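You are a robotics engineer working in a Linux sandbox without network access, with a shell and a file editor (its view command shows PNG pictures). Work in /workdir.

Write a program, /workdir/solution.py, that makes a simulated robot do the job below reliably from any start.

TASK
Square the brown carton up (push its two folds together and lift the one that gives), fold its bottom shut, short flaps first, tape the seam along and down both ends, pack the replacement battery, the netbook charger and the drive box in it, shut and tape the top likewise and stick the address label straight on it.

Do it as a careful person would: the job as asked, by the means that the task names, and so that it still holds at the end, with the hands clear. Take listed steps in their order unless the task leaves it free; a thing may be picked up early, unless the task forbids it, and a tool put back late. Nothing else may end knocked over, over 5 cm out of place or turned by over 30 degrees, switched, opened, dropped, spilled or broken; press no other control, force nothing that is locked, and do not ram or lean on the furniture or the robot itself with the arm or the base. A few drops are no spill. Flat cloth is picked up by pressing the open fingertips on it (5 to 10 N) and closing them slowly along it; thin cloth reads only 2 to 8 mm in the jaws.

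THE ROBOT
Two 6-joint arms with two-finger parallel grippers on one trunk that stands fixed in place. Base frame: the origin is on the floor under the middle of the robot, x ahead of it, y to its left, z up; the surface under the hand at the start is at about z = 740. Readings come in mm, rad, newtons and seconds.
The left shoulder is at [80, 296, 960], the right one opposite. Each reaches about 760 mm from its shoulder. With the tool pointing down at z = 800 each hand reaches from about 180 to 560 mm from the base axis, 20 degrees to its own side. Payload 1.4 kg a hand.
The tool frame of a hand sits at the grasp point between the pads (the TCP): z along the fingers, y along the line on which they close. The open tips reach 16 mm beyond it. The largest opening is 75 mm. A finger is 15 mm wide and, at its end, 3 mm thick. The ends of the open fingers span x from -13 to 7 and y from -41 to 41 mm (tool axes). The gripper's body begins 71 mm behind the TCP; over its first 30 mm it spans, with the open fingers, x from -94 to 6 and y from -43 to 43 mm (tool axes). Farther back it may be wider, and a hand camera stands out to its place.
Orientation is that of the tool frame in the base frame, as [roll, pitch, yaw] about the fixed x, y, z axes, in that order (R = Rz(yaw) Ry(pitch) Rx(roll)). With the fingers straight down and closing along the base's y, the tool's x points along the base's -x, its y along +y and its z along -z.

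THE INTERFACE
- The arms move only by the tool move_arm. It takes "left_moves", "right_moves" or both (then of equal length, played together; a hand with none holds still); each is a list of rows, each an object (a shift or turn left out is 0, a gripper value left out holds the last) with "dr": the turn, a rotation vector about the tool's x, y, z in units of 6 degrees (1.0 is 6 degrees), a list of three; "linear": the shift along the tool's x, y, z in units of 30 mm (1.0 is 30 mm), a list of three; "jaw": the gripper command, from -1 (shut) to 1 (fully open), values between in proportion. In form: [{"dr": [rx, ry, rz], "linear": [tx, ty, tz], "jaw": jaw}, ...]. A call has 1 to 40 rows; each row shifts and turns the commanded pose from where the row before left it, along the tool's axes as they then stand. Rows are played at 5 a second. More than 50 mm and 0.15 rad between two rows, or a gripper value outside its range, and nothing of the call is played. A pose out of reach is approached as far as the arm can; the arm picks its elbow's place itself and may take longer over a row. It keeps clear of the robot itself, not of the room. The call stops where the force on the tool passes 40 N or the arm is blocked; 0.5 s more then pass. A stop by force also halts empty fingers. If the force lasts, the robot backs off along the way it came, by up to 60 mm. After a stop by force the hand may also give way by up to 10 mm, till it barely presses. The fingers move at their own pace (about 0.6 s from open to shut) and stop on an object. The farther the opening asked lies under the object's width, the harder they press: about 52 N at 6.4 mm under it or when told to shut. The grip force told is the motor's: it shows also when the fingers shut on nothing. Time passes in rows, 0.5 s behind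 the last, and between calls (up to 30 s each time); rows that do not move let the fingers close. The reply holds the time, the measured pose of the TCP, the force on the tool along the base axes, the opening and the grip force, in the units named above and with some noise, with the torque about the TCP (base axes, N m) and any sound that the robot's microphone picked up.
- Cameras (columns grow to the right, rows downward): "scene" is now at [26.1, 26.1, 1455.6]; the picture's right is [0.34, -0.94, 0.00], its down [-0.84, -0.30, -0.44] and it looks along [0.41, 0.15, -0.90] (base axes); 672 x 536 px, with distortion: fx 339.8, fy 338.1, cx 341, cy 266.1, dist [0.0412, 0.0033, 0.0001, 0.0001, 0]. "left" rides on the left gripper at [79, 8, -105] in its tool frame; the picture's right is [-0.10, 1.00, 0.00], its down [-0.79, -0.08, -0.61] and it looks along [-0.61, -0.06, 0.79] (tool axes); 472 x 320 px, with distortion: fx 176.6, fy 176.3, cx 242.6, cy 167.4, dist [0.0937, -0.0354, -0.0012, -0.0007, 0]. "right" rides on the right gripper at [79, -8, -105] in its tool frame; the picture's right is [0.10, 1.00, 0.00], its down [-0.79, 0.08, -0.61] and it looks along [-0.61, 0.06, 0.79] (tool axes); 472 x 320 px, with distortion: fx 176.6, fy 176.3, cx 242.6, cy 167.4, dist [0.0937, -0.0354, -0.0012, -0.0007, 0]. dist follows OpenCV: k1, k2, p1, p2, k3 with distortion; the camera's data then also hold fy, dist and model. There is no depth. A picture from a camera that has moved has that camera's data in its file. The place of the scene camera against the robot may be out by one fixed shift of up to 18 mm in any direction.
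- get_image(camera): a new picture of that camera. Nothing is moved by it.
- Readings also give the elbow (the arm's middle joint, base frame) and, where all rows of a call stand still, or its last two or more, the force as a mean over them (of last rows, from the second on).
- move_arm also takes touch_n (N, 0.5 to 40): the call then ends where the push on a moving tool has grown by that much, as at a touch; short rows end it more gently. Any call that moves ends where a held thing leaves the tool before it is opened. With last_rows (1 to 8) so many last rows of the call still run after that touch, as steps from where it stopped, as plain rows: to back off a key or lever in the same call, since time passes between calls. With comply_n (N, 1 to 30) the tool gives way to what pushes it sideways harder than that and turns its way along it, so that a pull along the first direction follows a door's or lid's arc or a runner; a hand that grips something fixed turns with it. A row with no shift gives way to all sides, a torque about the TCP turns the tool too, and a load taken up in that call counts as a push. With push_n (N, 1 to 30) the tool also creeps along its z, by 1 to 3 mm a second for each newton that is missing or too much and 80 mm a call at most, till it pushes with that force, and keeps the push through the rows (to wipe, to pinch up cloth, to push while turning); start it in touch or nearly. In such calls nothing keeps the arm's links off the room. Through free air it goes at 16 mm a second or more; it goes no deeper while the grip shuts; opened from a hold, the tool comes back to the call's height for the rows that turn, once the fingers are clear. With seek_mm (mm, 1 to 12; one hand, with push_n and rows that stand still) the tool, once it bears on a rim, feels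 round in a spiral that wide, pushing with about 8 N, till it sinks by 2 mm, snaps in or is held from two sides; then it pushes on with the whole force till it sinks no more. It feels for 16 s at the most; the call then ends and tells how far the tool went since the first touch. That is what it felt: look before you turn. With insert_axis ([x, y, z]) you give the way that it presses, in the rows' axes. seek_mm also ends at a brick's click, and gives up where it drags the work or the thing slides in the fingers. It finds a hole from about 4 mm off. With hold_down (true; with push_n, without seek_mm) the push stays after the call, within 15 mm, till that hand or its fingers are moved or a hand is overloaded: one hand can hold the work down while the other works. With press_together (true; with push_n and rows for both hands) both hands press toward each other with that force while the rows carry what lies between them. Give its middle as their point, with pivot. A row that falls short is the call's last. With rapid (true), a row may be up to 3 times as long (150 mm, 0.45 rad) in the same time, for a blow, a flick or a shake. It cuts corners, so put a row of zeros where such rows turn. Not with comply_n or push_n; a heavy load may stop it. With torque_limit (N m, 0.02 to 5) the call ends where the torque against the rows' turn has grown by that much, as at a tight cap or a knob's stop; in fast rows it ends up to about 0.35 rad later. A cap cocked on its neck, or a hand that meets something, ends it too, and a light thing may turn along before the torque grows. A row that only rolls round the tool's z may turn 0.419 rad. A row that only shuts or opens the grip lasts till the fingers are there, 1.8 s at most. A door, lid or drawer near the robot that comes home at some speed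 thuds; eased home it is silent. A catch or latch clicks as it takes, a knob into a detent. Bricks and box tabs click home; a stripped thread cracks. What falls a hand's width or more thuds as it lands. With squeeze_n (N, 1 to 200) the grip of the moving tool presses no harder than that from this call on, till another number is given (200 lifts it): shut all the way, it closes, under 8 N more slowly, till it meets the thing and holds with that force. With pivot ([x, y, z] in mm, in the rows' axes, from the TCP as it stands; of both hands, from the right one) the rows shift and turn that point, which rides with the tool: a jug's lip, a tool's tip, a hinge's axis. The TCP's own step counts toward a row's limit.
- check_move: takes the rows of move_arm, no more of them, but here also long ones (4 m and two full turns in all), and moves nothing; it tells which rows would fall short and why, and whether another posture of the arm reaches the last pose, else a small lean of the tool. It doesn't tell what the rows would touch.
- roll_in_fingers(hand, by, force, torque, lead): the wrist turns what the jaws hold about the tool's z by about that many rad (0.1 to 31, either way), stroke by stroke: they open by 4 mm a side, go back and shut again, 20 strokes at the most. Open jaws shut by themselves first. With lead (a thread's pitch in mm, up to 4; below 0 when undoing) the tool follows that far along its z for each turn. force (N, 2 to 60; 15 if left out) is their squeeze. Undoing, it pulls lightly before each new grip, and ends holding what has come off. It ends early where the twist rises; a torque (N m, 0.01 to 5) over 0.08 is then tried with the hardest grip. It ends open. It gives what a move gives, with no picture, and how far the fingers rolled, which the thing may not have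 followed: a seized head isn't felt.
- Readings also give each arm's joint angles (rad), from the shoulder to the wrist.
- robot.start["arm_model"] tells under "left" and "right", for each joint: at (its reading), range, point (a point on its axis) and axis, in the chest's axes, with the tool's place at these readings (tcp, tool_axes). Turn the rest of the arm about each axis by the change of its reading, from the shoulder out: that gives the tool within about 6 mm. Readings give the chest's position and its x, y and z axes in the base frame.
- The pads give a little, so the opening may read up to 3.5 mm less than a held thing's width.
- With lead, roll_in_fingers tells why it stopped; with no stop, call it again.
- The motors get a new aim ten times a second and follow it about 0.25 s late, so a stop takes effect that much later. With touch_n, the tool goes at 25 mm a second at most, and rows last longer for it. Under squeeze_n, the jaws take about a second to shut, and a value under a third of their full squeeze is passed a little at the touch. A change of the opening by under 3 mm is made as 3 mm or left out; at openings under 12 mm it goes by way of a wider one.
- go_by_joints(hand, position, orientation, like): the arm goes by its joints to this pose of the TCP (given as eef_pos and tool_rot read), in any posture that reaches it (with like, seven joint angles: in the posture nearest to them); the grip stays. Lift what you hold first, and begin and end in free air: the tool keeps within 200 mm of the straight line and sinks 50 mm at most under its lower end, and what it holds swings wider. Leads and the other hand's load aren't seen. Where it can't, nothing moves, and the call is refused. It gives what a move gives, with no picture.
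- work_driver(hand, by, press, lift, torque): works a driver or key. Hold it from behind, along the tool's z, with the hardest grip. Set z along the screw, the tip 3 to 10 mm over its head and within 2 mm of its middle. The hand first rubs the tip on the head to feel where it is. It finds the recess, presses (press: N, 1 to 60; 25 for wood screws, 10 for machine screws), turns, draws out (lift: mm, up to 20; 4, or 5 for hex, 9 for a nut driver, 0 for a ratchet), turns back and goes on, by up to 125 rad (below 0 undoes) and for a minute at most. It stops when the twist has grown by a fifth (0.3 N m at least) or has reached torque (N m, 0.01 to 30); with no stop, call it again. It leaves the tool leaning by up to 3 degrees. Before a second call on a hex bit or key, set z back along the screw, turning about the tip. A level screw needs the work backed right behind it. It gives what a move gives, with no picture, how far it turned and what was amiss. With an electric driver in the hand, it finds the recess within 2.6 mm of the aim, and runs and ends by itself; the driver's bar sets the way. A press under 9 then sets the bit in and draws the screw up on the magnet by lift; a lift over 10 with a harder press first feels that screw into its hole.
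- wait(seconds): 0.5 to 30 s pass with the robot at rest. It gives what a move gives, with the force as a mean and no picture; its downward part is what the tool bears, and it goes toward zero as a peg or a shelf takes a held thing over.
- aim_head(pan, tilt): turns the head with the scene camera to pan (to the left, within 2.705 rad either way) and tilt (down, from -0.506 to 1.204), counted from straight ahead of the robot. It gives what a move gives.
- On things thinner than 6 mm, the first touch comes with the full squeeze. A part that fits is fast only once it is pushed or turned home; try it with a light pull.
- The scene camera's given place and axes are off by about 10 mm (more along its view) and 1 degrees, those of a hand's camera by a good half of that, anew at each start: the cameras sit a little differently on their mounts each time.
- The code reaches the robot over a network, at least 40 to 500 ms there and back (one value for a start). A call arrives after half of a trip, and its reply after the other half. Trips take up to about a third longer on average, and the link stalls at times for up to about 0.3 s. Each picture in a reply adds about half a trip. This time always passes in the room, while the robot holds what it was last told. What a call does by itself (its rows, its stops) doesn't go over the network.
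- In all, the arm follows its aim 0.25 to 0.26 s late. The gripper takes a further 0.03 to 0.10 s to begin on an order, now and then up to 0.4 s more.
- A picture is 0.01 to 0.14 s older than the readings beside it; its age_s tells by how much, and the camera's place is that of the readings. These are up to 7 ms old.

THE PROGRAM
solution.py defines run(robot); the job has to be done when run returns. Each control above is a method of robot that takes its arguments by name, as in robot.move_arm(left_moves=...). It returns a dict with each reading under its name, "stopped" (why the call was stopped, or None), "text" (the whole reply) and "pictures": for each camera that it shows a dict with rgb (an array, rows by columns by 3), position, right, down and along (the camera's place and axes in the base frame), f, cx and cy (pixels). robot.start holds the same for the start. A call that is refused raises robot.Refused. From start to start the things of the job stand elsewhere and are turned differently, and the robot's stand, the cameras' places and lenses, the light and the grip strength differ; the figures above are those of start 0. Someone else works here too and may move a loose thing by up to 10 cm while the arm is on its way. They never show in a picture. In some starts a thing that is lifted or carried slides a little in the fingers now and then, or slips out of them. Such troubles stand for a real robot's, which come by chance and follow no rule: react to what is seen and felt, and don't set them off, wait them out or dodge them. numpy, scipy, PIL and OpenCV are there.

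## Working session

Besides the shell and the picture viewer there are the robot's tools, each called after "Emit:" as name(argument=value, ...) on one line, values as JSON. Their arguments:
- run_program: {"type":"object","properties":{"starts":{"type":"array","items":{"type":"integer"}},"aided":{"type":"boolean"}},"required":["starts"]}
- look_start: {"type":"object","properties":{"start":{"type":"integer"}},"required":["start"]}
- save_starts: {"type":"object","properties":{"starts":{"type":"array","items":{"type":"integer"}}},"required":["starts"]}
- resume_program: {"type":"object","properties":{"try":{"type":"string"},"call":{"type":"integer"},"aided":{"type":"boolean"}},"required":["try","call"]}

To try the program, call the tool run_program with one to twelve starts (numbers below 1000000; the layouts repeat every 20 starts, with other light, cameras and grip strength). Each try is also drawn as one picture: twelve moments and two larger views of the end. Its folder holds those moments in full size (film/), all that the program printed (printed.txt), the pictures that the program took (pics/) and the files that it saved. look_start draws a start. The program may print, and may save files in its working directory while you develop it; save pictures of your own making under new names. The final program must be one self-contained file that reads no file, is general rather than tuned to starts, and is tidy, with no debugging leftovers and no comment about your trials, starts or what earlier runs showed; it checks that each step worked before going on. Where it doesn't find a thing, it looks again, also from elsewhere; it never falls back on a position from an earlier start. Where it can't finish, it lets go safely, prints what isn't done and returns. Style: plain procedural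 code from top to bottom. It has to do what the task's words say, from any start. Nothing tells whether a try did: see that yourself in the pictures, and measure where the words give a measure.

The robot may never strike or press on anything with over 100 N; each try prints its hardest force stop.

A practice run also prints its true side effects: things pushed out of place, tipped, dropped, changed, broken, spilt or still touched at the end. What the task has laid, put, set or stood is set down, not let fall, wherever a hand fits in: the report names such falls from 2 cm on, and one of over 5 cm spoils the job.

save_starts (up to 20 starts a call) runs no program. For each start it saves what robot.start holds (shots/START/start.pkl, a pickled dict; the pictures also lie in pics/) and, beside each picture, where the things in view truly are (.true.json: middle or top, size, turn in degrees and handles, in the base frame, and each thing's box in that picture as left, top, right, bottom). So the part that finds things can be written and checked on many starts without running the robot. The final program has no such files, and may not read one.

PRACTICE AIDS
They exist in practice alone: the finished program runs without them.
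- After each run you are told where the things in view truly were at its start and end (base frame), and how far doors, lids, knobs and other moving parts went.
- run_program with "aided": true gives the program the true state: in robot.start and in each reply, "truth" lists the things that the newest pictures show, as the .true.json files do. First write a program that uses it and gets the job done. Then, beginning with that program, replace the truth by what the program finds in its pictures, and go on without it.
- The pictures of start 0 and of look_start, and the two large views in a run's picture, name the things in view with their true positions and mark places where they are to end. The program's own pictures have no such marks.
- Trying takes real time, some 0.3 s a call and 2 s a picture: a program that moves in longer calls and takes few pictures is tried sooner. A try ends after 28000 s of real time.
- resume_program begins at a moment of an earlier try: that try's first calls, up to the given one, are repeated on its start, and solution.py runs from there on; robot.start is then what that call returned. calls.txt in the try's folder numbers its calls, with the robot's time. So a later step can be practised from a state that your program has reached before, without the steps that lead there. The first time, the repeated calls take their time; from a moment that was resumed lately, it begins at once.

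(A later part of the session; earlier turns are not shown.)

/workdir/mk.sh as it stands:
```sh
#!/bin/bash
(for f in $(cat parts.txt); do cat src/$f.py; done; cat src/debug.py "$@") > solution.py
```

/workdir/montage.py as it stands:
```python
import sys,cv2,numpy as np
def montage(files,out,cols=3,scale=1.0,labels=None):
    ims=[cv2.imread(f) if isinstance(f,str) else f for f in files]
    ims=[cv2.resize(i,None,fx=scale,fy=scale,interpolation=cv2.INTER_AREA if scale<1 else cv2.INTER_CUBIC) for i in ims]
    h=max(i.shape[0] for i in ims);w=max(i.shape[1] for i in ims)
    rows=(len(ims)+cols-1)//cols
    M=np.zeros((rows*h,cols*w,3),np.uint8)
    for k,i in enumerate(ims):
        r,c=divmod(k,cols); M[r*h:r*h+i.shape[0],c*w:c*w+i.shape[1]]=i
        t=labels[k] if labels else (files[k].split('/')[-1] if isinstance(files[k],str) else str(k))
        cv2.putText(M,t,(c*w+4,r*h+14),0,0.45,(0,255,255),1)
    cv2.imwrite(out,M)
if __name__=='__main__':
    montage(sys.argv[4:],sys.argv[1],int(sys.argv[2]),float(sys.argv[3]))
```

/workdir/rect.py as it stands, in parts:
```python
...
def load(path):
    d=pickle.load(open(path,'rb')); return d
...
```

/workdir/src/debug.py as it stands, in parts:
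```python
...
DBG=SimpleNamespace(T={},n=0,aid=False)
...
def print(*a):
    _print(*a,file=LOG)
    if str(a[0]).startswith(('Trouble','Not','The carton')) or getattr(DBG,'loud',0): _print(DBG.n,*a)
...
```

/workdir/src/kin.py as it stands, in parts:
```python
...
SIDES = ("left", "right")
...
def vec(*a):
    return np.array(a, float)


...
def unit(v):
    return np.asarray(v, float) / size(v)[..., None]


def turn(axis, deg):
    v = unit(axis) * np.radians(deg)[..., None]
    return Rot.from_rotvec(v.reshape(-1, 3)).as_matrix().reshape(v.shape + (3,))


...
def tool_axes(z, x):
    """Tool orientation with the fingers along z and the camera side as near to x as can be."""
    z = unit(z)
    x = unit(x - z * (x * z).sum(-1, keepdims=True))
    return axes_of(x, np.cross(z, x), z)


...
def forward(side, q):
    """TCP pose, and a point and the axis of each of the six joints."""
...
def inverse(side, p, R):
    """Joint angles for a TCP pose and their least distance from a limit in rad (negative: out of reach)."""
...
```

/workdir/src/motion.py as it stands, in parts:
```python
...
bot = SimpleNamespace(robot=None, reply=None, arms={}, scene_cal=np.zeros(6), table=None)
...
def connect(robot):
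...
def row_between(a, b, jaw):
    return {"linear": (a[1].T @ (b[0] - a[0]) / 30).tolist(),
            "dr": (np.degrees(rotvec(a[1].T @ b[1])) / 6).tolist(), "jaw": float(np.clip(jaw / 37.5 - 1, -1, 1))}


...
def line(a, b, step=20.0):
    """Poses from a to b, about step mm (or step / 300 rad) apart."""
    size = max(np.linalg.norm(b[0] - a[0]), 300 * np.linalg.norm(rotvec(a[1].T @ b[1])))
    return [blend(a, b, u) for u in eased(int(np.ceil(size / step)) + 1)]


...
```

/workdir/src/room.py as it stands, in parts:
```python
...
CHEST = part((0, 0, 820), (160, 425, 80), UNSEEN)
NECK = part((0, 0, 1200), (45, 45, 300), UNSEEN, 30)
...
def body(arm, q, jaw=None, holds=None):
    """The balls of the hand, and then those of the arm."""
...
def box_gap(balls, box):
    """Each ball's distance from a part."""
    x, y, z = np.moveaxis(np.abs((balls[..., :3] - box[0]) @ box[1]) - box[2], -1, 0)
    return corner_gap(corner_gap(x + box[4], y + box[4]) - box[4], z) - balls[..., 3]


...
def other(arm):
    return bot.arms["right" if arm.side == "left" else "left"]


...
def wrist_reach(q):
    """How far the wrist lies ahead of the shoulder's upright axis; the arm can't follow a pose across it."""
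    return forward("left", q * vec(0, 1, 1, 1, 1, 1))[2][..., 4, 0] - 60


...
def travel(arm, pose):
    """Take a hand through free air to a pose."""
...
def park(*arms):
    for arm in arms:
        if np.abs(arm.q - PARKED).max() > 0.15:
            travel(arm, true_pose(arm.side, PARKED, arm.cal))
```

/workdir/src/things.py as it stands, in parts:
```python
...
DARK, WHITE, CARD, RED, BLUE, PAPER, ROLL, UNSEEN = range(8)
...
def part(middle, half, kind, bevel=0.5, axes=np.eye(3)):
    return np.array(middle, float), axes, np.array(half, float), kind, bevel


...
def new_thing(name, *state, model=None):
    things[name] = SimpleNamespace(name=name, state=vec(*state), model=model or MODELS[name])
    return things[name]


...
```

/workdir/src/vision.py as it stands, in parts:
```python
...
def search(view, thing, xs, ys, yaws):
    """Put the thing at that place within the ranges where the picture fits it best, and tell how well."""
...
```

```bash
cd /workdir; cut -c1-190 runs/078_start20/log.txt | grep -v "^   fit\|near b" | head -150; cat runs/078_start20/leads.txt | grep STOP
```

```text
===== 6 tape the bottom t 780.5
take gun right 21.8
    l p [377.  106.2 922.2] err [ 1.2 -2.   5.1] [-0.  -0.6 -0.2] felt [  1.4  -0.8 -18.4] F [-0.  1. 18.] w 30.9
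34.999999999999986 [ 79.2   0.  177.1]
#411 held c [444.  82. 856.] -19.0 n [   0    0 -100] lw:87
   in hand gun ('right', 'left', 'scene') [0.8 0.  0.8] [-1.  -0.1 -1.8 -0.3  0.7 -0.1]
      centre [ 603.2   29.6 1075.6] true [600.0, 36.0, 1077.0] z [-33.1 -94.4  -1. ] roller [591.9  35.2 926.4] {'yaw': -14.0, 'tilt': 91, 'foot_top_z': [912.0, 1242.0], 'handles': [[560.0, 
    r p [ 577.5   35.4 1047.8] err [ 0.6 -1.5 -3.6] [-0.3  0.7  0.2] felt [-0. -0.  0.] F [ 2. -0. -4.] w 21.8
    r p [ 575.1   36.3 1050.2] err [-1.7 -0.6 -1.2] [-0.3  0.4  0. ] felt [-0. -0.  0.] F [ 1.  1. -4.] w 21.8
   (-134, -36) [-1. -1. -0.] [0. 0. 0.]
   (-126, -36) [ 3. -1.  1.] [ 1.  0. -0.]
  [428] heard: rip
   (-125, -36) [-2. -3.  2.] [6. 1. 0.]
   (-125, -26) [0. 2. 1.] [ 6. -0.  0.]
  [430] heard: rip
   (-125, -13) [ 1. -1.  3.] [ 5. -0.  0.]
   (-126, -11) [-7. -5.  8.] [0. 1. 0.]
   (-126, 18) [ 2.  5. -6.] [-0. -0. -0.]
   (-102, 19) [-1.  2. -4.] [0. 0. 0.]
   (-97, 13) [ 0.  1. -2.] [ 0.  0. -1.]
  [435] heard: rip
   (-95, 12) [ 5. -2.  1.] [ 1. -0. -6.]
   (-85, 12) [-3. -2.  3.] [  1.  -0. -11.]
  [440] heard: rip
   (-55, 12) [-1.  1.  2.] [  1.  -1. -11.]
  [441] heard: rip, rip
   (-20, 12) [-3.  2.  3.] [  1.  -1. -11.]
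  [442] heard: rip, rip
   (20, 12) [-2.  3.  4.] [  1.  -1. -12.]
    l p [549.5 115.  919.4] err [ 3.2 -2.3  5.2] [-0.7 -1.3 -0.2] felt [ -0.3   0.3 -12.7] F [-6.  0.  9.] w 0.0
  [449] heard: rip, rip
   (60, 12) [-8.  7.  4.] [  1.  -1. -12.]
  [450] heard: rip
   (85, 12) [-1.  7.  3.] [  0.  -3. -11.]
  [451] heard: rip
   (98, 12) [ 2. -1.  3.] [ 1. -1. -7.]
   (100, 13) [ 1. -3.  1.] [ 0. -0. -0.]
   (112, 17) [ 2. -5.  5.] [ 0. -1.  0.]
   (130, 12) [ 0. -6.  7.] [ 0. -0. -0.]
   (129, -14) [ 1. -1.  4.] [-0. -1. -1.]
   (125, -17) [-0.  1. -0.] [-1. -1. -1.]
  [457] heard: rip
   (125, -19) [-8.  6.  3.] [-5. -2. -1.]
   (125, -32) [-6.  6. -4.] [-5. -2. -1.]
   (125, -44) [-3.  3. -6.] [-5. -2. -1.]
   (126, -42) [-2. -7.  1.] [-0. -0.  0.]
   (127, -40) [-0.  1. -7.] [-1. -1. -0.]
   (135, -40) [ 6. -4. -0.] [-0. -2. -1.]
   (160, -35) [ 0. -3.  0.] [ 0. -1. -1.]
  [466] heard: snap
   in hand gun ('right',) [0.8] [-0.3  0.1  3.1  0.   2.2  0.3]
#479  gun true [403.0, -262.0, 769.0] 59.0 0 mine [ 402.8 -266.    58.5]
#483 done c [454.  58. 856.] -6.0 n [   0    0 -100] lw:87
== checkpoint 7 call 483
===== 7 tip the carton over t 1016.8
tipping [420.8 174.9 163.6] score 6 way 0 tools 18
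#499 slid c [412. 180. 856.] -15.0 n [   0    0 -100] lw:87
tipping [419.3 180.  164.9] score 15 way 0 tools 16
== checkpoint t call 511
[(array([-0.4,  0.6, -0.7]), array([0.1, 0.8, 0.6])), (array([-0.4, -0.7, -0.6]), array([ 0.9, -0.2, -0.4]))]
#519 tip18 c [402. 138. 874.] -15.0 n [  8  29 -95] lw:87
    l p [422.6 215.4 932.6] err [-0.2  0.5  0.2] [0.2 0.4 0.2] felt [ 0.3 -0.5 -0.1] F [ 6.  4. -1.] w 0.0
    r p [386.1  87.9 768.3] err [-1.8 -0.  -2.6] [-0.4  0.   0.1] felt [-0.9 -1.3  1.2] F [0. 0. 2.] w 0.0
#521 tip34 c [392. 101. 878.] -15.0 n [ 14  54 -83] lw:87
    l p [405.9 161.9 953.1] err [-2.5  0.6  0.4] [0.3 0.6 0.2] felt [ 0.7 -1.1 -0.3] F [ 6.  2. -0.] w 0.0
    r p [364.4  13.9 830.8] err [-2.8  2.4 -4.3] [-0.3  0.1  0.4] felt [-2.9 -4.8  3.8] F [ 2.  4. -3.] w 0.0
#523 tip43 c [384.  73. 873.] -15.0 n [ 18  70 -69] lw:87
    l p [399.7 132.8 956.9] err [-0.8  0.7  0.1] [0.  0.5 0.4] felt [ 0.2 -0.6 -0.3] F [6. 2. 1.] w 0.0
    r p [360.4   0.6 828.6] err [-3.4  1.5 -4.3] [-0.4  0.5  0.4] felt [-2.  -3.7  3.2] F [ 2.  5. -3.] w 0.0
#525 low c [369.  27. 840.] -15.0 n [ 25  93 -26] lw:87
    r p [350.4 -26.7 758.2] err [-6.   1.8 -0.5] [-0.3  0.1  0.3] felt [ 0.2  1.  -0.8] F [-1.  1.  4.] w 0.0
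#527 out c [368.  20. 814.] -16.0 n [27 96  0] lw:87
    r p [334.  -83.3 756.8] err [-6.7  3.2  1. ] [0.2 0.  0.5] felt [ 0.7  1.6 -2. ] F [ 0.  2. -6.] w 0.0
  [528] right hand out of reach, approached as far as the arm can: row 1 (row 1: the arm would meet the robot's body; short by 4.0 mm and 0.017 rad)
#536 done c [368.  20. 814.] -16.0 n [27 96  0] lw:87
== checkpoint 8 call 536
===== 8 stand it upright t 1151.3
landing 20.246984979373103 left 1 [390.  80. 255.]
  [546] STOP stopped in row 7 (left hand): the held thing left the tool; the commanded pose is now the measured one
   jaw 32 31.2 flap in tool [ 5. -6.  6.] err [-2. -7.  6.] btf:-8 lw:87
   jaw 0 2.7 flap in tool [ 4.  3. 11.] err [-0.  0.  3.] btf:-3 lw:87
#551 shut c [364.   0. 828.] -15.0 n [16 66 74] btf:-3 lw:87
2.7
#558 hang c [352.  89. 842.] 76.0 n [-31   5  95] btf:-4 lw:87
#560 touch c [355.  89. 812.] 76.0 n [-31   6  95] btf:-4 lw:87
    l p [402.   78.3 923.3] err [2. 1. 3.] [-0.1 -0.5 -0. ] felt [ 0.2 -0.5 -1.2] F [-0. -2.  2.] w 2.7
   jaw 42 41.9 flap in tool [-8. 18.  4.] err [-1. -1.  3.] btf:-4 lw:87
#563 down c [363.  87. 796.] 78.0 n [12 -3 99] btf:-4 lw:87
    l p [459.8  60.2 875.4] err [-0.9 -0.8  3.3] [-0.7  0.  -0.2] felt [ 0.5  0.1 -1.3] F [-7.  3. -0.] w 41.9
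#568 done c [376.  83. 787.] 79.0 n [  0   0 100] btf:-4 lw:87
== checkpoint 9 call 568
===== 9 pack it t 1237.4
pack battery [-0. 32.] left [np.float64(7.0), np.float64(4.0), np.float64(-25.0), np.float64(-269.0)]
#582 slid c [376.  83. 787.] 79.0 n [  0   0 100] btf:-4 lw:87
move battery 11 left [242. 335.  84.] [260. 350. 106.] 0.0
  [585] left hand out of reach, approached as far as the arm can: row 20 (row 20: the arm would meet the robot's body; short by 2.0 mm and 0.087 rad)
  [587] left hand out of reach, approached as far as the arm can: row 1 (row 1: the arm would meet the robot's body; short by 1.0 mm and 0.087 rad)
  [589] left hand out of reach, approached as far as the arm can: row 2 (row 2: the arm would meet the robot's body; short by 1.0 mm and 0.07 rad)
Trouble: the left arm was stopped on its way: row 2 (row 2: the arm would meet the robot's body; short by 1.0 mm and 0.07 rad)
pack battery [-0. 32.] left [np.float64(7.0), np.float64(4.0), np.float64(7.0), np.float64(-279.0)]
take battery left 45.8
   in hand battery ('left',) [0.8] [ 1.   0.1  4.6 -0.1  1.   0.5]
    l p [401.7  61.5 773.3] err [ 0.4 -1.5  1.7] [-0.1 -0.2 -0.2] felt [ 0.1 -0.3 -0.5] F [-2.  1. -1.] w 45.8
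   s0 l p [363.2  71.8 798.8] err [0.5 0.4 1.2] [-0.2 -0.3 -0.2] felt [0. 0. 0.] F [-6.  3.  2.] w 0.0
   s1 l p [368.5  66.9 774.1] err [ 5.8 -4.5  6.4] [-0.8 -1.7  0. ] felt [-0.7 -0.5 -1.8] F [-0.  1.  4.] w 0.0
   s2 l p [403.3  62.8 773.9] err [ 8.3 -1.5  2.8] [-0.4 -1.5  0.5] felt [ 0.9 -0.1  0.3] F [ 4. -3. -3.] w 0.0
#631 out c [386.  80. 787.] 81.0 n [  0   0 100] btf:-5 lw:87
   true in carton [-2.1 55.3 16. ] -356.6722884309725 0
pack charger [-58. -13.] left [np.float64(4.0), np.float64(9.0), np.float64(4.0), np.float64(-434.0)]
move charger 7 left [535. 302. 122.] [235. 275. 100.] 0.0
take charger left 39.8
   in hand charger ('left',) [0.8] [-2.2  0.1 -2.8  0.1 -0.3 -0.1]
#653  charger true [231.0, 274.0, 754.0] -79.0 0 mine [234.6 273.2  99.7]
pack charger [-58. -13.] right [np.float64(4.0), np.float64(9.0), np.float64(4.0), np.float64(9.0)]
  [665] right hand out of reach, approached as far as the arm can: row 1 (row 1: the arm would meet the robot's body; short by 6.0 mm and 0.017 rad)
take charger right 0.0
pack charger [-58. -13.] right [np.float64(4.0), np.float64(9.0), np.float64(1.0), np.float64(9.0)]
  [673] right hand out of reach, approached as far as the arm can: row 2 (row 2: the arm would meet the robot's body; short by 15.0 mm and 0.035 rad)
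  [675] right hand out of reach, approached as far as the arm can: row 3 (row 3: the arm would meet the robot's body; short by 6.0 mm and 0.0 rad)
take charger right 0.0
  [679] right hand out of reach, approached as far as the arm can: row 3 (row 3: the arm would meet the robot's body; short by 8.0 mm and 0.017 rad)
pack charger [-58. -13.] right [np.float64(4.0), np.float64(9.0), np.float64(-21.0), np.float64(-10.0)]
#693 slid c [386.  80. 787.] 81.0 n [  0   0 100] btf:-5 lw:87
move charger 12 left [241. 280.  97.] [235. 275.  97.] 0.0
take charger left 39.8
   in hand charger ('left',) [0.8] [-2.   0.2  2.8  0.1  0.3  0. ]
  [716] left hand out of reach, approached as far as the arm can: row 3 (row 3: the arm would meet the robot's body; short by 9.0 mm and 0.0 rad)
#718  charger true [227.0, 274.0, 754.0] -83.0 0 mine [230.1 274.3  96.8]
pack charger [-58. -13.] right [np.float64(4.0), np.float64(9.0), np.float64(1.0), np.float64(9.0)]
  [719] left hand out of reach, approached as far as the arm can: row 1 (row 1: the arm would meet the robot's body; short by 5.0 mm and 0.035 rad)
  [720] left hand out of reach, approached as far as the arm can: row 1 (row 1: the arm would meet the robot's body; short by 8.0 mm and 0.052 rad)
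  [724] right hand out of reach, approached as far as the arm can: row 14 (row 14: the arm would meet the other arm; short by 11.0 mm and 0.017 rad)
  [726] right hand out of reach, approached as far as the arm can: row 11 (row 11: the arm would meet the robot's body; short by 7.0 mm and 0.017 rad)
  [728] right hand out of reach, approached as far as the arm can: row 1 (row 1: the arm would meet the robot's body; short by 9.0 mm and 0.017 rad)
Trouble: the right arm was stopped on its way: row 1 (row 1: the arm would meet the robot's body; short by 9.0 mm and 0.017 rad)
drag [387.   77.7 260.4] [400.  80. 255.] left 1.0 1.0 0.0 0.0 42 3
#750 dragged c [402.  80. 787.] 76.0 n [  0   0 100] lw:87
    l p [475.4  60.9 884.9] err [1.4 0.7 0.9] [-0.1 -0.1  0.4] felt [ 0.  0. -0.] F [ 8. -4.  0.] w 2.8
pack charger [-58. -13.] right [np.float64(8.0), np.float64(9.0), np.float64(3.0), np.float64(9.0)]
  [757] right hand out of reach, approached as far as the arm can: row 18 (row 18: the arm would meet the robot's body; short by 11.0 mm and 0.017 rad)
  [759] right hand out of reach, approached as far as the arm can: row 1 (row 1: the arm would meet the robot's body; short by 15.0 mm and 0.035 rad)
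  [761] right hand out of reach, approached as far as the arm can: row 1 (row 1: the arm would meet the robot's body; short by 4.0 mm and 0.017 rad)
Trouble: the right arm was stopped on its way: row 1 (row 1: the arm would meet the robot's body; short by 4.0 mm and 0.017 rad)
Not done 9 pack it
546 l dr 4.1 dp 14 [8. 9. 7.] [-0.4 -1.5 -1.1  0.8  3.1 -1.2] F [-0. -2. -3.] STOP
```

View /workdir/runs/078_start20/film.png

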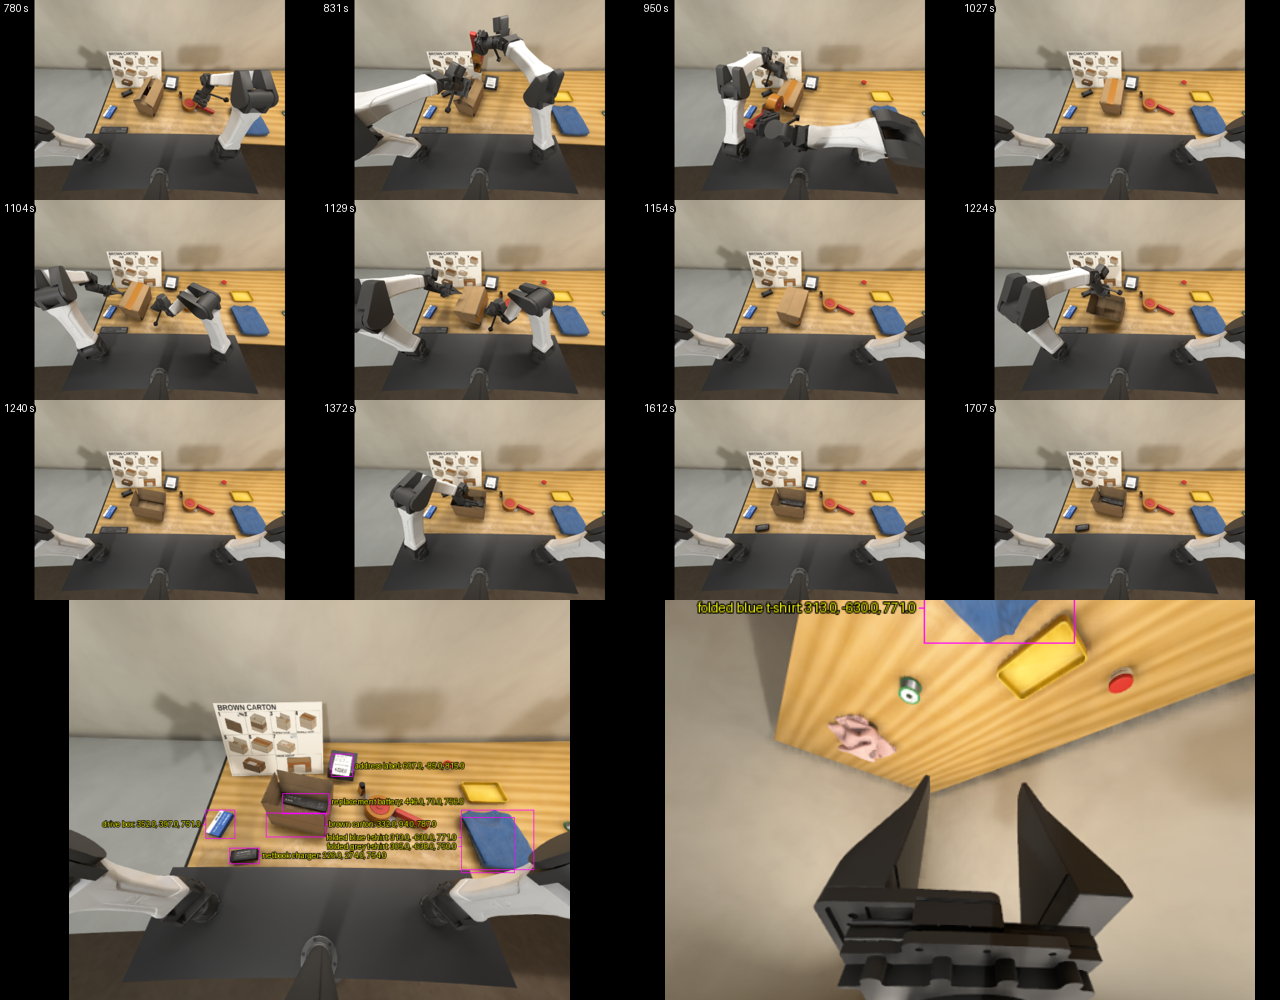

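```bash
cd /workdir; grep -l check_move exp/*.py src*/*.py *.py 2>/dev/null; cat src/kin.py
```

```text
exp/e2.py
from contextlib import suppress
from types import SimpleNamespace

import cv2
import numpy as np
from scipy.ndimage import maximum_filter1d
from scipy.spatial.transform import Rotation as Rot

# ---------------------------------------------------------------- geometry and the arms' kinematics
# Lengths are in mm. A pose is (position, axes). Most functions also take stacks of their arguments.

X, Y, Z = np.eye(3)
SIDES = ("left", "right")
JOINT_LO = np.array([-2.583, -1.536, 0.035, -1.536, 0.035, -2.059])
JOINT_HI = np.array([3.019, 2.059, 3.054, 1.536, 3.107, 2.059])
TOOL0 = np.array([[0., 0, 1], [0, 1, 0], [-1, 0, 0]])


def vec(*a):
    return np.array(a, float)


def size(v):
    return np.linalg.norm(v, axis=-1)


def unit(v):
    return np.asarray(v, float) / size(v)[..., None]


def turn(axis, deg):
    v = unit(axis) * np.radians(deg)[..., None]
    return Rot.from_rotvec(v.reshape(-1, 3)).as_matrix().reshape(v.shape + (3,))


def rotvec(R):
    return Rot.from_matrix(R).as_rotvec()


def back(R):
    return np.swapaxes(R, -1, -2)


def apply(R, v):
    return (R @ np.asarray(v, float)[..., None])[..., 0]


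def axes_of(*columns):
    return np.stack(np.broadcast_arrays(*columns), -1)


def tool_axes(z, x):
    """Tool orientation with the fingers along z and the camera side as near to x as can be."""
    z = unit(z)
    x = unit(x - z * (x * z).sum(-1, keepdims=True))
    return axes_of(x, np.cross(z, x), z)


def stacked(poses):
    return np.array([p for p, _ in poses]), np.array([R for _, R in poses])


def grid_of(*ranges):
    """Every combination of values from the ranges, one in each row."""
    return np.stack(np.meshgrid(*ranges, indexing="ij"), -1).reshape(-1, len(ranges)).astype(float)


def about(k, angle):
    """Rotation about the k-th axis, by an angle in rad."""
    i, j = (k + 1) % 3, (k + 2) % 3
    R = np.zeros(np.shape(angle) + (3, 3))
    R[..., k, k], R[..., i, i], R[..., j, i] = 1, np.cos(angle), np.sin(angle)
    R[..., j, j], R[..., i, j] = R[..., i, i], -R[..., j, i]
    return R


def wrap(a):
    return (a + np.pi) % (2 * np.pi) - np.pi


def forward(side, q):
    """TCP pose, and a point and the axis of each of the six joints."""
    s, q = 1 if side == "left" else -1, np.moveaxis(q, -1, 0)
    R = about(2, -s * q[0])
    p = vec(60, 300 * s, 960) + 0 * R[..., 0]
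    pts, axes = [p], [-s * R[..., 2]]
    for step, a in ((vec(20, 0, 0), q[1]), (vec(0, 0, 264), q[2] - np.pi / 2), (vec(245, 0, 60), q[3])):
        p, R = p + R @ step, R @ about(1, a)
        pts.append(p)
        axes.append(R[..., 1])
    p = p + R @ vec(74, 0, 0)
    axes.append(s * R[..., 2])
    R = R @ about(2, s * (q[4] - np.pi / 2))
    axes.append(-s * R[..., 0])
    R = R @ about(0, -s * q[5])
    return p + R @ vec(166.3, 0, -44), R @ TOOL0, np.stack(pts + [p, p], -2), np.stack(axes, -2)


def inverse(side, p, R):
    """Joint angles for a TCP pose and their least distance from a limit in rad (negative: out of reach)."""
    s = 1 if side == "left" else -1
    wx, wy, wz = np.moveaxis(p - R @ vec(44, 0, 166.3) - vec(60, 300 * s, 960), -1, 0)
    yaw = np.arctan2(wy, wx)
    H = about(2, -yaw) @ R @ TOOL0.T
    pitch = np.arctan2(-H[..., 2, 0], H[..., 0, 0])
    swing = np.arcsin(np.clip(H[..., 1, 0], -1, 1))
    K = back(about(1, pitch) @ about(2, swing)) @ H
    roll = np.arctan2(K[..., 2, 1], K[..., 1, 1])
    r, h = np.hypot(wx, wy) - 20 - 74 * np.cos(pitch), wz + 74 * np.sin(pitch)
    a, b, d = 264.0, np.hypot(245, 60), np.hypot(r, h)
    bend = np.arccos(np.clip((d * d - a * a - b * b) / (2 * a * b), -1, 1))
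    q2 = np.arctan2(r, h) - np.arctan2(b * np.sin(bend), a + b * np.cos(bend))
    q3 = bend + np.arctan2(60, 245)
    q = np.stack([-s * yaw, q2, q3, wrap(pitch - q2 - q3 + np.pi / 2), np.pi / 2 + s * swing, -s * roll], -1)
    return q, np.minimum(np.minimum(q - JOINT_LO, JOINT_HI - q).min(-1), (a + b - d) / 100)
```

```bash
cd /workdir; cat > exp/h2.py <<'E'
def run(robot):
    L,R=connect(robot); DBG.loud=1
    new_thing("all", 0, 0, 0, model=[part((450, 0, 0), (400, 700, 85), UNSEEN), part((800, 150, 133), (190, 300, 133), UNSEEN)])
    park(R)
    D=tool_axes(-Z,X)
    def chk(arm,poses):
        ps=[arm.aim]+poses; t=time.time()
        r=robot.check_move(**{arm.side+'_moves':[row_between(a,b,40) for a,b in zip(ps,ps[1:])]})
        print(round(time.time()-t,2),r['text'][:700])
        return r
    r=chk(L,[(vec(x,100,800),D) for x in (400,300,280,260,240,220,200,180,160)]); print(list(r))
    chk(L,[(vec(x,100,800),D) for x in (400,150)])
    chk(L,[(vec(x,100,800),D) for x in (400,150,400,200,400,220)])
E
./mk.sh exp/h2.py
```

```text
(no output)
```

Emit:
run_program(starts=[20], aided=true)

```text
start 20: the program ran to its end; ended at 9 s after 5 calls; force stops 0; side effects: none; picture: runs/079_start20/film.png
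truly, at the start (base frame, mm): brown carton middle [264.0, 34.0, 742.0], turned -82.0 degrees; replacement battery middle [210.0, 329.0, 749.0], turned 90.0 degrees; brown carton inside top [225.0, 28.0, 813.0], turned -82.0 degrees; netbook charger middle [510.0, 138.0, 754.0], turned -58.0 degrees; drive box middle [352.0, 397.0, 751.0], turned 164.0 degrees; address label middle [607.0, -85.0, 815.0], turned -101.0 degrees; brown carton back wall middle [284.0, -105.0, 751.0], turned to 178.0 degrees (shut 90.0, open 0.0); brown carton back bottom flap middle [203.0, -116.0, 751.0], turned to 0.0 degrees (shut 90.0, open 0.0); brown carton back top flap middle [364.0, -93.0, 751.0], turned to 0.0 degrees (shut 90.0, open 0.0); brown carton left wall middle [259.0, 74.0, 748.0], turned to 2.0 degrees (shut 90.0, open 0.0); brown carton front bottom flap middle [184.0, 22.0, 742.0], turned to 0.0 degrees (shut 90.0, open 0.0); brown carton front top flap middle [345.0, 45.0, 742.0], turned to 0.0 degrees (shut 90.0, open 0.0); brown carton left bottom flap middle [182.0, 63.0, 748.0], turned to 0.0 degrees (shut 90.0, open 0.0); brown carton left top flap middle [335.0, 84.0, 748.0], turned to 0.0 degrees (shut 90.0, open 0.0); red tape gun middle [401.0, -272.0, 769.0], turned 11.0 degrees; label feeder middle [633.0, -90.0, 777.0], turned -101.0 degrees
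truly, at the end (base frame, mm): brown carton middle [264.0, 34.0, 742.0], turned -82.0 degrees; replacement battery middle [210.0, 329.0, 749.0], turned 90.0 degrees; brown carton inside top [225.0, 28.0, 813.0], turned -82.0 degrees; netbook charger middle [510.0, 138.0, 754.0], turned -58.0 degrees; drive box middle [352.0, 397.0, 751.0], turned 164.0 degrees; address label middle [607.0, -85.0, 815.0], turned -101.0 degrees; brown carton left top flap middle [335.0, 84.0, 748.0], turned to 0.0 degrees (shut 90.0, open 0.0); brown carton left wall middle [259.0, 74.0, 748.0], turned to 2.0 degrees (shut 90.0, open 0.0); brown carton left bottom flap middle [182.0, 63.0, 748.0], turned to 0.0 degrees (shut 90.0, open 0.0); brown carton front top flap middle [345.0, 45.0, 742.0], turned to 0.0 degrees (shut 90.0, open 0.0); folded blue t-shirt middle [313.0, -630.0, 771.0], turned -89.0 degrees; brown carton front bottom flap middle [184.0, 22.0, 742.0], turned to 0.0 degrees (shut 90.0, open 0.0); folded grey t-shirt middle [305.0, -638.0, 750.0], turned -91.0 degrees; carton leaflet middle [701.0, 211.0, 873.0], turned -87.0 degrees
truly, parts that move: brown carton back wall turns from 90 (shut) to 0 (open) degrees: 178 at the start, 178 to 178 on the way, 178 at the end; brown carton back bottom flap turns from 90 (shut) to 0 (open) degrees: 0 at the start, 0 to 0 on the way, 0 at the end; brown carton back top flap turns from 90 (shut) to 0 (open) degrees: 0 at the start, 0 to 0 on the way, 0 at the end; brown carton left wall turns from 90 (shut) to 0 (open) degrees: 2 at the start, 2 to 2 on the way, 2 at the end; brown carton front bottom flap turns from 90 (shut) to 0 (open) degrees: 0 at the start, 0 to 0 on the way, 0 at the end; brown carton front top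 flap turns from 90 (shut) to 0 (open) degrees: 0 at the start, 0 to 0 on the way, 0 at the end; brown carton left bottom flap turns from 90 (shut) to 0 (open) degrees: 0 at the start, 0 to 0 on the way, 0 at the end; brown carton left top flap turns from 90 (shut) to 0 (open) degrees: 0 at the start, 0 to 0 on the way, 0 at the end
2 0.31 left hand would fall short: row 1, 2, 3, 4, 5, 6, 7, 8, 9 (row 1: joint 6 at its end (1 is at the shoulder); short by 43.0 mm and 0.506 rad; no clear posture reaches the last pose from here)
2 ['stopped', 'text', 'left hand would fall short', 'truth', 'pictures']
2 0.31 left hand would fall short: row 1, 2 (row 1: joint 6 at its end (1 is at the shoulder); short by 43.0 mm and 0.506 rad; no clear posture reaches the last pose from here)
2 0.37 left hand would fall short: row 1, 2, 3, 4, 5, 6 (row 1: joint 6 at its end (1 is at the shoulder); short by 43.0 mm and 0.506 rad; no clear posture reaches the last pose from here)
```

```bash
cd /workdir; cat > exp/h2.py <<'E'
import re
def run(robot):
    L,R=connect(robot); DBG.loud=0
    new_thing("all", 0, 0, 0, model=[part((450, 0, 0), (400, 700, 85), UNSEEN), part((800, 150, 133), (190, 300, 133), UNSEEN)])
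    park(L,R); rng=np.random.default_rng(int(abs(robot.start['left_eef_pos'][0])*10)); out=[]
    for arm in (L,R):
        s=1 if arm is L else -1
        travel(arm,forward(arm.side,vec(.3,.1,1.4,1.3,np.pi/2,0))[:2]); q0=inverse(arm.side,*arm.aim)[0]; n=0
        while n<450:
            N=400; Q=turn(Z,rng.uniform(0,360,N))@turn(-Y,rng.uniform(0,75,N))@turn(Z,rng.uniform(0,360,N))@tool_axes(-Z,X)
            p=np.c_[rng.uniform(280,480,N),s*rng.uniform(-330,450,N),740+rng.uniform(0,17,N)**2]
            d=unit(np.c_[-np.ones(N),rng.normal(0,.2,N),-rng.uniform(0,1,N)**3*(p[:,2]>900)])
            P=p[:,None]+d[:,None]*np.arange(0,400,5.)[:,None]
            q,m=inverse(arm.side,P,np.broadcast_to(Q[:,None],P.shape+(3,)))
            B=body(arm,q,40); g=np.minimum(box_gap(B,CHEST),box_gap(B,NECK)).min(-1)
            for i in range(N):
                k=np.argmax(g[i]<-15)
                if k<24 or (m[i,k-24:k-4]<0.03).any() or wrist_reach(q[i,k-24:k]).min()<60 or n>=450: continue
                ks=np.arange(k-24,min(k+3,80))
                way=[forward(arm.side,q0+(q[i,ks[0]]-q0)*u)[:2] for u in np.linspace(0,1,13)[1:-1]]
                ps=[arm.aim]+way+[(P[i,j],Q[i]) for j in ks]; jaw=float(rng.choice([0,40,75]))
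                r=robot.check_move(**{arm.side+'_moves':[row_between(a,b,jaw) for a,b in zip(ps,ps[1:])]}); n+=1
                out.append(dict(side=arm.side,jaw=jaw,q=q[i,ks],m=m[i,ks],g=g[i,ks],text=r['text'][:400],other=other(arm).q.copy()))
        park(arm)
    pickle.dump(out,open('body.pkl','wb'))
E
./mk.sh exp/h2.py
```

```text
(no output)
```

Emit:
run_program(starts=[20,24], aided=true)

```text
start 20: the program ran to its end; ended at 312 s after 907 calls; force stops 0; side effects: none; picture: runs/080_start20/film.png
truly, at the start (base frame, mm): brown carton middle [264.0, 34.0, 742.0], turned -82.0 degrees; replacement battery middle [210.0, 329.0, 749.0], turned 90.0 degrees; brown carton inside top [225.0, 28.0, 813.0], turned -82.0 degrees; netbook charger middle [510.0, 138.0, 754.0], turned -58.0 degrees; drive box middle [352.0, 397.0, 751.0], turned 164.0 degrees; address label middle [607.0, -85.0, 815.0], turned -101.0 degrees; brown carton back wall middle [284.0, -105.0, 751.0], turned to 178.0 degrees (shut 90.0, open 0.0); brown carton back bottom flap middle [203.0, -116.0, 751.0], turned to 0.0 degrees (shut 90.0, open 0.0); brown carton back top flap middle [364.0, -93.0, 751.0], turned to 0.0 degrees (shut 90.0, open 0.0); brown carton left wall middle [259.0, 74.0, 748.0], turned to 2.0 degrees (shut 90.0, open 0.0); brown carton front bottom flap middle [184.0, 22.0, 742.0], turned to 0.0 degrees (shut 90.0, open 0.0); brown carton front top flap middle [345.0, 45.0, 742.0], turned to 0.0 degrees (shut 90.0, open 0.0); brown carton left bottom flap middle [182.0, 63.0, 748.0], turned to 0.0 degrees (shut 90.0, open 0.0); brown carton left top flap middle [335.0, 84.0, 748.0], turned to 0.0 degrees (shut 90.0, open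 0.0); red tape gun middle [401.0, -272.0, 769.0], turned 11.0 degrees; label feeder middle [633.0, -90.0, 777.0], turned -101.0 degrees
truly, at the end (base frame, mm): brown carton middle [264.0, 34.0, 742.0], turned -82.0 degrees; replacement battery middle [210.0, 329.0, 749.0], turned 90.0 degrees; brown carton inside top [225.0, 28.0, 813.0], turned -82.0 degrees; netbook charger middle [510.0, 138.0, 754.0], turned -58.0 degrees; drive box middle [352.0, 397.0, 751.0], turned 164.0 degrees; address label middle [607.0, -85.0, 815.0], turned -101.0 degrees; folded blue t-shirt middle [313.0, -630.0, 771.0], turned -89.0 degrees; folded grey t-shirt middle [305.0, -638.0, 750.0], turned -91.0 degrees
truly, parts that move: brown carton back wall turns from 90 (shut) to 0 (open) degrees: 178 at the start, 178 to 178 on the way, 178 at the end; brown carton back bottom flap turns from 90 (shut) to 0 (open) degrees: 0 at the start, 0 to 0 on the way, 0 at the end; brown carton back top flap turns from 90 (shut) to 0 (open) degrees: 0 at the start, 0 to 0 on the way, 0 at the end; brown carton left wall turns from 90 (shut) to 0 (open) degrees: 2 at the start, 2 to 2 on the way, 2 at the end; brown carton front bottom flap turns from 90 (shut) to 0 (open) degrees: 0 at the start, 0 to 0 on the way, 0 at the end; brown carton front top flap turns from 90 (shut) to 0 (open) degrees: 0 at the start, 0 to 0 on the way, 0 at the end; brown carton left bottom flap turns from 90 (shut) to 0 (open) degrees: 0 at the start, 0 to 0 on the way, 0 at the end; brown carton left top flap turns from 90 (shut) to 0 (open) degrees: 0 at the start, 0 to 0 on the way, 0 at the end

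start 24: the program ran to its end; ended at 130 s after 906 calls; force stops 0; side effects: none; picture: runs/080_start24/film.png
truly, at the start (base frame, mm): replacement battery middle [287.0, 257.0, 749.0], turned -142.0 degrees; brown carton inside top [222.0, -94.0, 813.0], turned -65.0 degrees; netbook charger middle [301.0, 116.0, 754.0], turned -121.0 degrees; drive box middle [479.0, 121.0, 751.0], turned -20.0 degrees; address label middle [578.0, -246.0, 815.0], turned -94.0 degrees; brown carton back wall middle [318.0, -203.0, 751.0], turned to 178.0 degrees (shut 90.0, open 0.0); brown carton back top flap middle [391.0, -168.0, 751.0], turned to 0.0 degrees (shut 90.0, open 0.0); brown carton back bottom flap middle [244.0, -238.0, 751.0], turned to 0.0 degrees (shut 90.0, open 0.0); brown carton left wall middle [241.0, -40.0, 748.0], turned to 2.0 degrees (shut 90.0, open 0.0); brown carton front top flap middle [331.0, -42.0, 742.0], turned to 0.0 degrees (shut 90.0, open 0.0); brown carton front bottom flap middle [184.0, -111.0, 742.0], turned to 0.0 degrees (shut 90.0, open 0.0); brown carton left top flap middle [311.0, -7.0, 748.0], turned to 0.0 degrees (shut 90.0, open 0.0); brown carton left bottom flap middle [171.0, -74.0, 748.0], turned to 0.0 degrees (shut 90.0, open 0.0); label feeder middle [604.0, -248.0, 777.0], turned -94.0 degrees; red tape gun middle [438.0, -473.0, 769.0], turned -3.0 degrees
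truly, at the end (base frame, mm): replacement battery middle [287.0, 257.0, 749.0], turned -142.0 degrees; brown carton inside top [222.0, -94.0, 813.0], turned -65.0 degrees; netbook charger middle [301.0, 116.0, 754.0], turned -121.0 degrees; drive box middle [479.0, 121.0, 751.0], turned -20.0 degrees; address label middle [578.0, -246.0, 815.0], turned -94.0 degrees; folded blue t-shirt middle [313.0, -780.0, 771.0], turned -89.0 degrees; red tape gun middle [438.0, -473.0, 769.0], turned -3.0 degrees; folded grey t-shirt middle [305.0, -788.0, 750.0], turned -91.0 degrees
truly, parts that move: brown carton back wall turns from 90 (shut) to 0 (open) degrees: 178 at the start, 178 to 178 on the way, 178 at the end; brown carton back top flap turns from 90 (shut) to 0 (open) degrees: 0 at the start, 0 to 0 on the way, 0 at the end; brown carton back bottom flap turns from 90 (shut) to 0 (open) degrees: 0 at the start, 0 to 0 on the way, 0 at the end; brown carton left wall turns from 90 (shut) to 0 (open) degrees: 2 at the start, 2 to 2 on the way, 2 at the end; brown carton front top flap turns from 90 (shut) to 0 (open) degrees: 0 at the start, 0 to 0 on the way, 0 at the end; brown carton front bottom flap turns from 90 (shut) to 0 (open) degrees: 0 at the start, 0 to 0 on the way, 0 at the end; brown carton left top flap turns from 90 (shut) to 0 (open) degrees: 0 at the start, 0 to 0 on the way, 0 at the end; brown carton left bottom flap turns from 90 (shut) to 0 (open) degrees: 0 at the start, 0 to 0 on the way, 0 at the end
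```

```bash
cd /workdir; export OMP_NUM_THREADS=1 OPENBLAS_NUM_THREADS=1; cat > t41.py <<'E'
from off import *
import re,collections
D=sum((pickle.load(open(f'runs/080_start{s}/body.pkl','rb')) for s in (20,24)),[])
C=collections.Counter(); S=[]
for d in D:
    m=re.search(r'\(row (\d+): ([^;]*);',d['text'])
    if not m: C['ok']+=1; S.append((d,None)); continue
    k=int(m.group(1))-12; C[(m.group(2)[:32],k>0)]+=1
    if k>0 and 'body' in m.group(2): S.append((d,k))
print(C)
rows=[]
for d,k in S:
    if k is None: continue
    arm=bot.arms[d['side']]; B=body(arm,d['q'][k],d['jaw']); g=box_gap(B,CHEST); j=g.argmin(); rows.append((j,g[j],*B[j,:3],d['jaw']))
rows=np.array(rows)
for j in np.unique(rows[:,0]):
    r=rows[rows[:,0]==j]; print(int(j),len(r),np.percentile(r[:,1],[0,10,50,90,100]))
big=rows[rows[:,1]>22]; print(big[np.argsort(big[:,3])][:70].round().astype(int).tolist())
pickle.dump(S,open('tmp/bodyS.pkl','wb'))
E
python t41.py
```

```text
Counter({("the arm would meet the robot's b", True): 1384, 'ok': 385, ('the arm would meet the other arm', True): 13, ('joint 6 at its end (1 is at the ', True): 9, ('joint 3 at its end (1 is at the ', True): 4, ("the arm would meet the robot's b", False): 3, ('joint 4, 6 at its end (1 is at t', True): 1, ('joint 4 at its end (1 is at the ', True): 1})
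0 170 [-27.4 -13.    1.6  19.6  47.1]
1 16 [-27.2 -23.9 -16.2  -0.3   9.9]
2 13 [-17.  -14.5  -3.7  11.   14.8]
3 30 [-28.9 -21.   -4.8  18.4  53.2]
4 97 [-38.1 -14.   -1.8  12.1  29.3]
5 19 [-28.7 -22.2   2.7  16.6  19.5]
6 145 [-38.4 -18.9   1.1  25.5  36.6]
7 14 [-30.9 -21.2  -6.3   5.9   9.3]
8 14 [-21.4 -15.4  -4.4   6.    7. ]
9 22 [-34.4 -19.5  -5.4   9.2  16.8]
10 89 [-33.5 -15.1  -1.7  13.7  60.6]
11 17 [-16.6  -9.5  -1.   13.1  19. ]
12 34 [-9.9 -4.1  8.4 27.1 33.9]
13 48 [-11.8  -6.   11.5  21.6  29.5]
14 95 [-22.2  -6.7  14.8  24.   29.9]
15 114 [-25.  -11.2  14.   21.4  29. ]
16 5 [-22.8 -18.   -8.7  -0.6   0.1]
17 1 [-9. -9. -9. -9. -9.]
18 3 [-24.6 -20.4  -3.5   5.    7.1]
19 360 [-28.2 -19.8  -8.5   5.9  40.7]
20 56 [-29.5 -21.8  -9.9   4.    9.5]
23 19 [-28.7 -22.2  -9.8   1.9  14.7]
24 3 [-2.4 -1.7  0.9  1.7  1.9]
[[15, 22, 199, -453, 821, 40], [6, 31, 197, -424, 831, 0], [0, 28, 194, -409, 771, 0], [6, 24, 190, -405, 758, 0], [15, 23, 209, -397, 807, 40], [15, 24, 210, -392, 833, 0], [14, 22, 208, -381, 796, 0], [6, 26, 192, -365, 827, 0], [15, 29, 215, -361, 867, 0], [6, 28, 194, -327, 777, 0], [12, 25, 204, -312, 926, 0], [6, 29, 195, -311, 814, 0], [19, 26, 129, -310, 947, 75], [10, 61, 221, -309, 948, 40], [19, 28, 130, -309, 949, 0], [19, 32, 138, -290, 953, 75], [15, 24, 210, -289, 820, 0], [19, 28, 136, -266, 949, 40], [19, 25, 139, -265, 946, 0], [14, 26, 212, -251, 815, 40], [14, 23, 209, -237, 845, 75], [0, 24, 190, -204, 858, 75], [6, 25, 191, -187, 824, 0], [6, 25, 191, -179, 783, 0], [14, 27, 213, -179, 862, 0], [12, 32, 218, -150, 895, 0], [6, 27, 193, -150, 824, 0], [15, 25, 211, -130, 846, 40], [6, 27, 193, -120, 805, 0], [6, 28, 194, -108, 771, 0], [14, 26, 212, -101, 858, 0], [15, 26, 212, -97, 831, 75], [3, 53, 30, -93, 969, 40], [0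, 30, 196, -37, 778, 0], [0, 25, 191, -33, 776, 0], [14, 26, 212, -25, 856, 40], [3, 24, 200, -10, 805, 40], [13, 25, 211, -8, 903, 0], [10, 25, 193, 18, 926, 0], [0, 29, 195, 26, 822, 0], [6, 28, 194, 28, 834, 0], [0, 28, 194, 34, 799, 0], [14, 25, 211, 60, 821, 0], [12, 28, 214, 66, 903, 0], [13, 24, 210, 97, 825, 0], [0, 29, 195, 104, 792, 0], [0, 31, 197, 117, 802, 0], [3, 28, 204, 137, 905, 0], [6, 30, 196, 166, 761, 0], [15, 24, 210, 173, 838, 0], [15, 22, 208, 189, 829, 40], [14, 26, 212, 191, 847, 40], [6, 37, 203, 200, 900, 75], [13, 30, 205, 227, 932, 0], [0, 24, 190, 229, 759, 0], [6, 23, 189, 240, 757, 0], [6, 28, 168, 260, 933, 40], [19, 26, 127, 261, 947, 40], [14, 24, 210, 273, 823, 0], [0, 31, 197, 277, 845, 0], [6, 26, 192, 288, 775, 0], [14, 24, 210, 288, 790, 0], [19, 29, 130, 289, 950, 0], [14, 25, 211, 312, 807, 75], [19, 41, 134, 317, 962, 40], [14, 24, 210, 324, 817, 40], [13, 23, 209, 324, 894, 0], [0, 47, 213, 336, 856, 75], [0, 37, 203, 338, 843, 0], [14, 24, 210, 340, 846, 0]]
```

```bash
cd /workdir; export OMP_NUM_THREADS=1 OPENBLAS_NUM_THREADS=1; cat > t42.py <<'E'
from off import *
from scipy.optimize import least_squares
S=pickle.load(open('tmp/bodyS.pkl','rb'))
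Q=[];side=[];ok=[]
for d,k in S:
    if k is None: Q.append(d['q'][-1]); ok.append(1)
    else: Q.append((d['q'][k]+d['q'][k-1])/2); ok.append(0)
    side.append(d['side'])
Q=np.array(Q); ok=np.array(ok,bool); side=np.array(side)
P=np.zeros((len(Q),3)); RR=np.zeros((len(Q),3,3)); ARM=np.zeros((len(Q),11,4)); BB=np.zeros((len(Q),31,4))
for s in SIDES:
    m=side==s; P[m],RR[m]=forward(s,Q[m])[:2]; BB[m]=body(bot.arms[s],Q[m],75)
g=box_gap(BB,CHEST); j=g.argmin(1)
for b in np.unique(j):
    m=(j==b)&~ok
    if m.sum()>3: print(b,m.sum(),np.percentile(g[m,b],[0,10,50,90,100]), 'front',np.percentile(g[m&(BB[:,b,2]<880),b],[10,50,90]) if (m&(BB[:,b,2]<880)).any() else '')
pickle.dump((Q,ok,side,P,RR,BB),open('tmp/bodyQ.pkl','wb'))
E
python t42.py
```

```text
0 191 [-39.3 -14.5  -0.8   5.   49.3] front [-14.1  -0.2   5.2]
1 13 [-25.1 -24.4 -16.4  -6.3   4.1] front [-25.  -17.7  -3.5]
2 22 [-27.3 -20.5 -12.8  -0.3  13.4] front [-16.6  -0.3  10.6]
3 37 [-34.2 -22.9  -7.9  13.3  37.5] front [-3.2  9.8 14.7]
4 130 [-36.  -12.6  -1.    6.2  30.5] front [-5.1 -0.4  6.3]
5 43 [-27.2 -21.4  11.7  19.3  28.5] front [ 8.1 14.2 20.2]
6 175 [-37.5 -18.8  -1.9   6.1  39.1] front [-20.4  -1.2   5.2]
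7 9 [-30.3 -22.2 -13.7   2.4   9.6] front [-26.2 -18.4   0.3]
8 19 [-28.  -25.4 -14.1  -1.1   9.9] front [-22.4  -8.    6.3]
9 24 [-32.3 -26.6 -11.3   1.5  12.6] front [12.6 12.6 12.6]
10 153 [-31.3 -14.5  -1.7   3.5  53.9] front [-5.8 -0.8  3.8]
11 37 [-22.  -15.4   1.5  18.3  26.1] front [-6.5 10.1 20.2]
12 6 [-7.9 -6.  -3.7  7.1  8. ] front 
13 6 [-9.5 -8.  -3.   0.8  3.4] front 
14 52 [-19.8  -7.3  13.3  23.7  27.2] front [-1.4 16.3 24.1]
15 78 [-23.  -11.5  16.2  23.3  28.3] front [ 3.4 17.4 23.9]
19 312 [-25.7 -17.8  -7.4   1.8  40.8] front [-17.8  -7.5   1.2]
20 48 [-27.1 -20.4 -10.3  -2.7   9.8] front [-18.1  -9.1  -2.9]
23 20 [-26.3 -19.9  -8.3   3.3  16.3] front [2.5 2.5 2.5]
```

```bash
cd /workdir; export OMP_NUM_THREADS=1 OPENBLAS_NUM_THREADS=1; cat > t43.py <<'E'
from off import *
Q,ok,side,P,RR,BB=pickle.load(open('tmp/bodyQ.pkl','rb'))
g=box_gap(BB,CHEST); j=g.argmin(1); B=BB[np.arange(len(j)),j]
im=np.full((760,1300,3),255,np.uint8)
for b,jj,o in zip(B,j,ok):
    if o: continue
    col=(0,0,255) if jj in(0,6) else (255,0,0) if jj==19 else (0,160,0) if jj in (14,15) else (0,0,0) if jj>=20 else (200,200,0)
    cv2.circle(im,(int(20+(b[0]-b[3]+100)*1.5),int(740-(b[2]-720)*2)),2,col,-1)
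    if b[2]<890: cv2.circle(im,(int(560+(b[0]-b[3]-80)*2),int(380-b[1]*.7)),2,col,-1)
    else: cv2.circle(im,(int(900+(b[2]-b[3]-850)*2),int(380-b[1]*.7)),2,col,-1)
for x in (100,160): cv2.line(im,(int(20+(x+100)*1.5),0),(int(20+(x+100)*1.5),760),(200,200,200))
for z in (800,900): cv2.line(im,(0,740-(z-720)*2),(520,740-(z-720)*2),(200,200,200))
cv2.line(im,(720,0),(720,760),(200,200,200)); cv2.line(im,(1000,0),(1000,760),(200,200,200))
cv2.imwrite('tmp/m.png',im)
E
python t43.py
```

```text
(no output)
```

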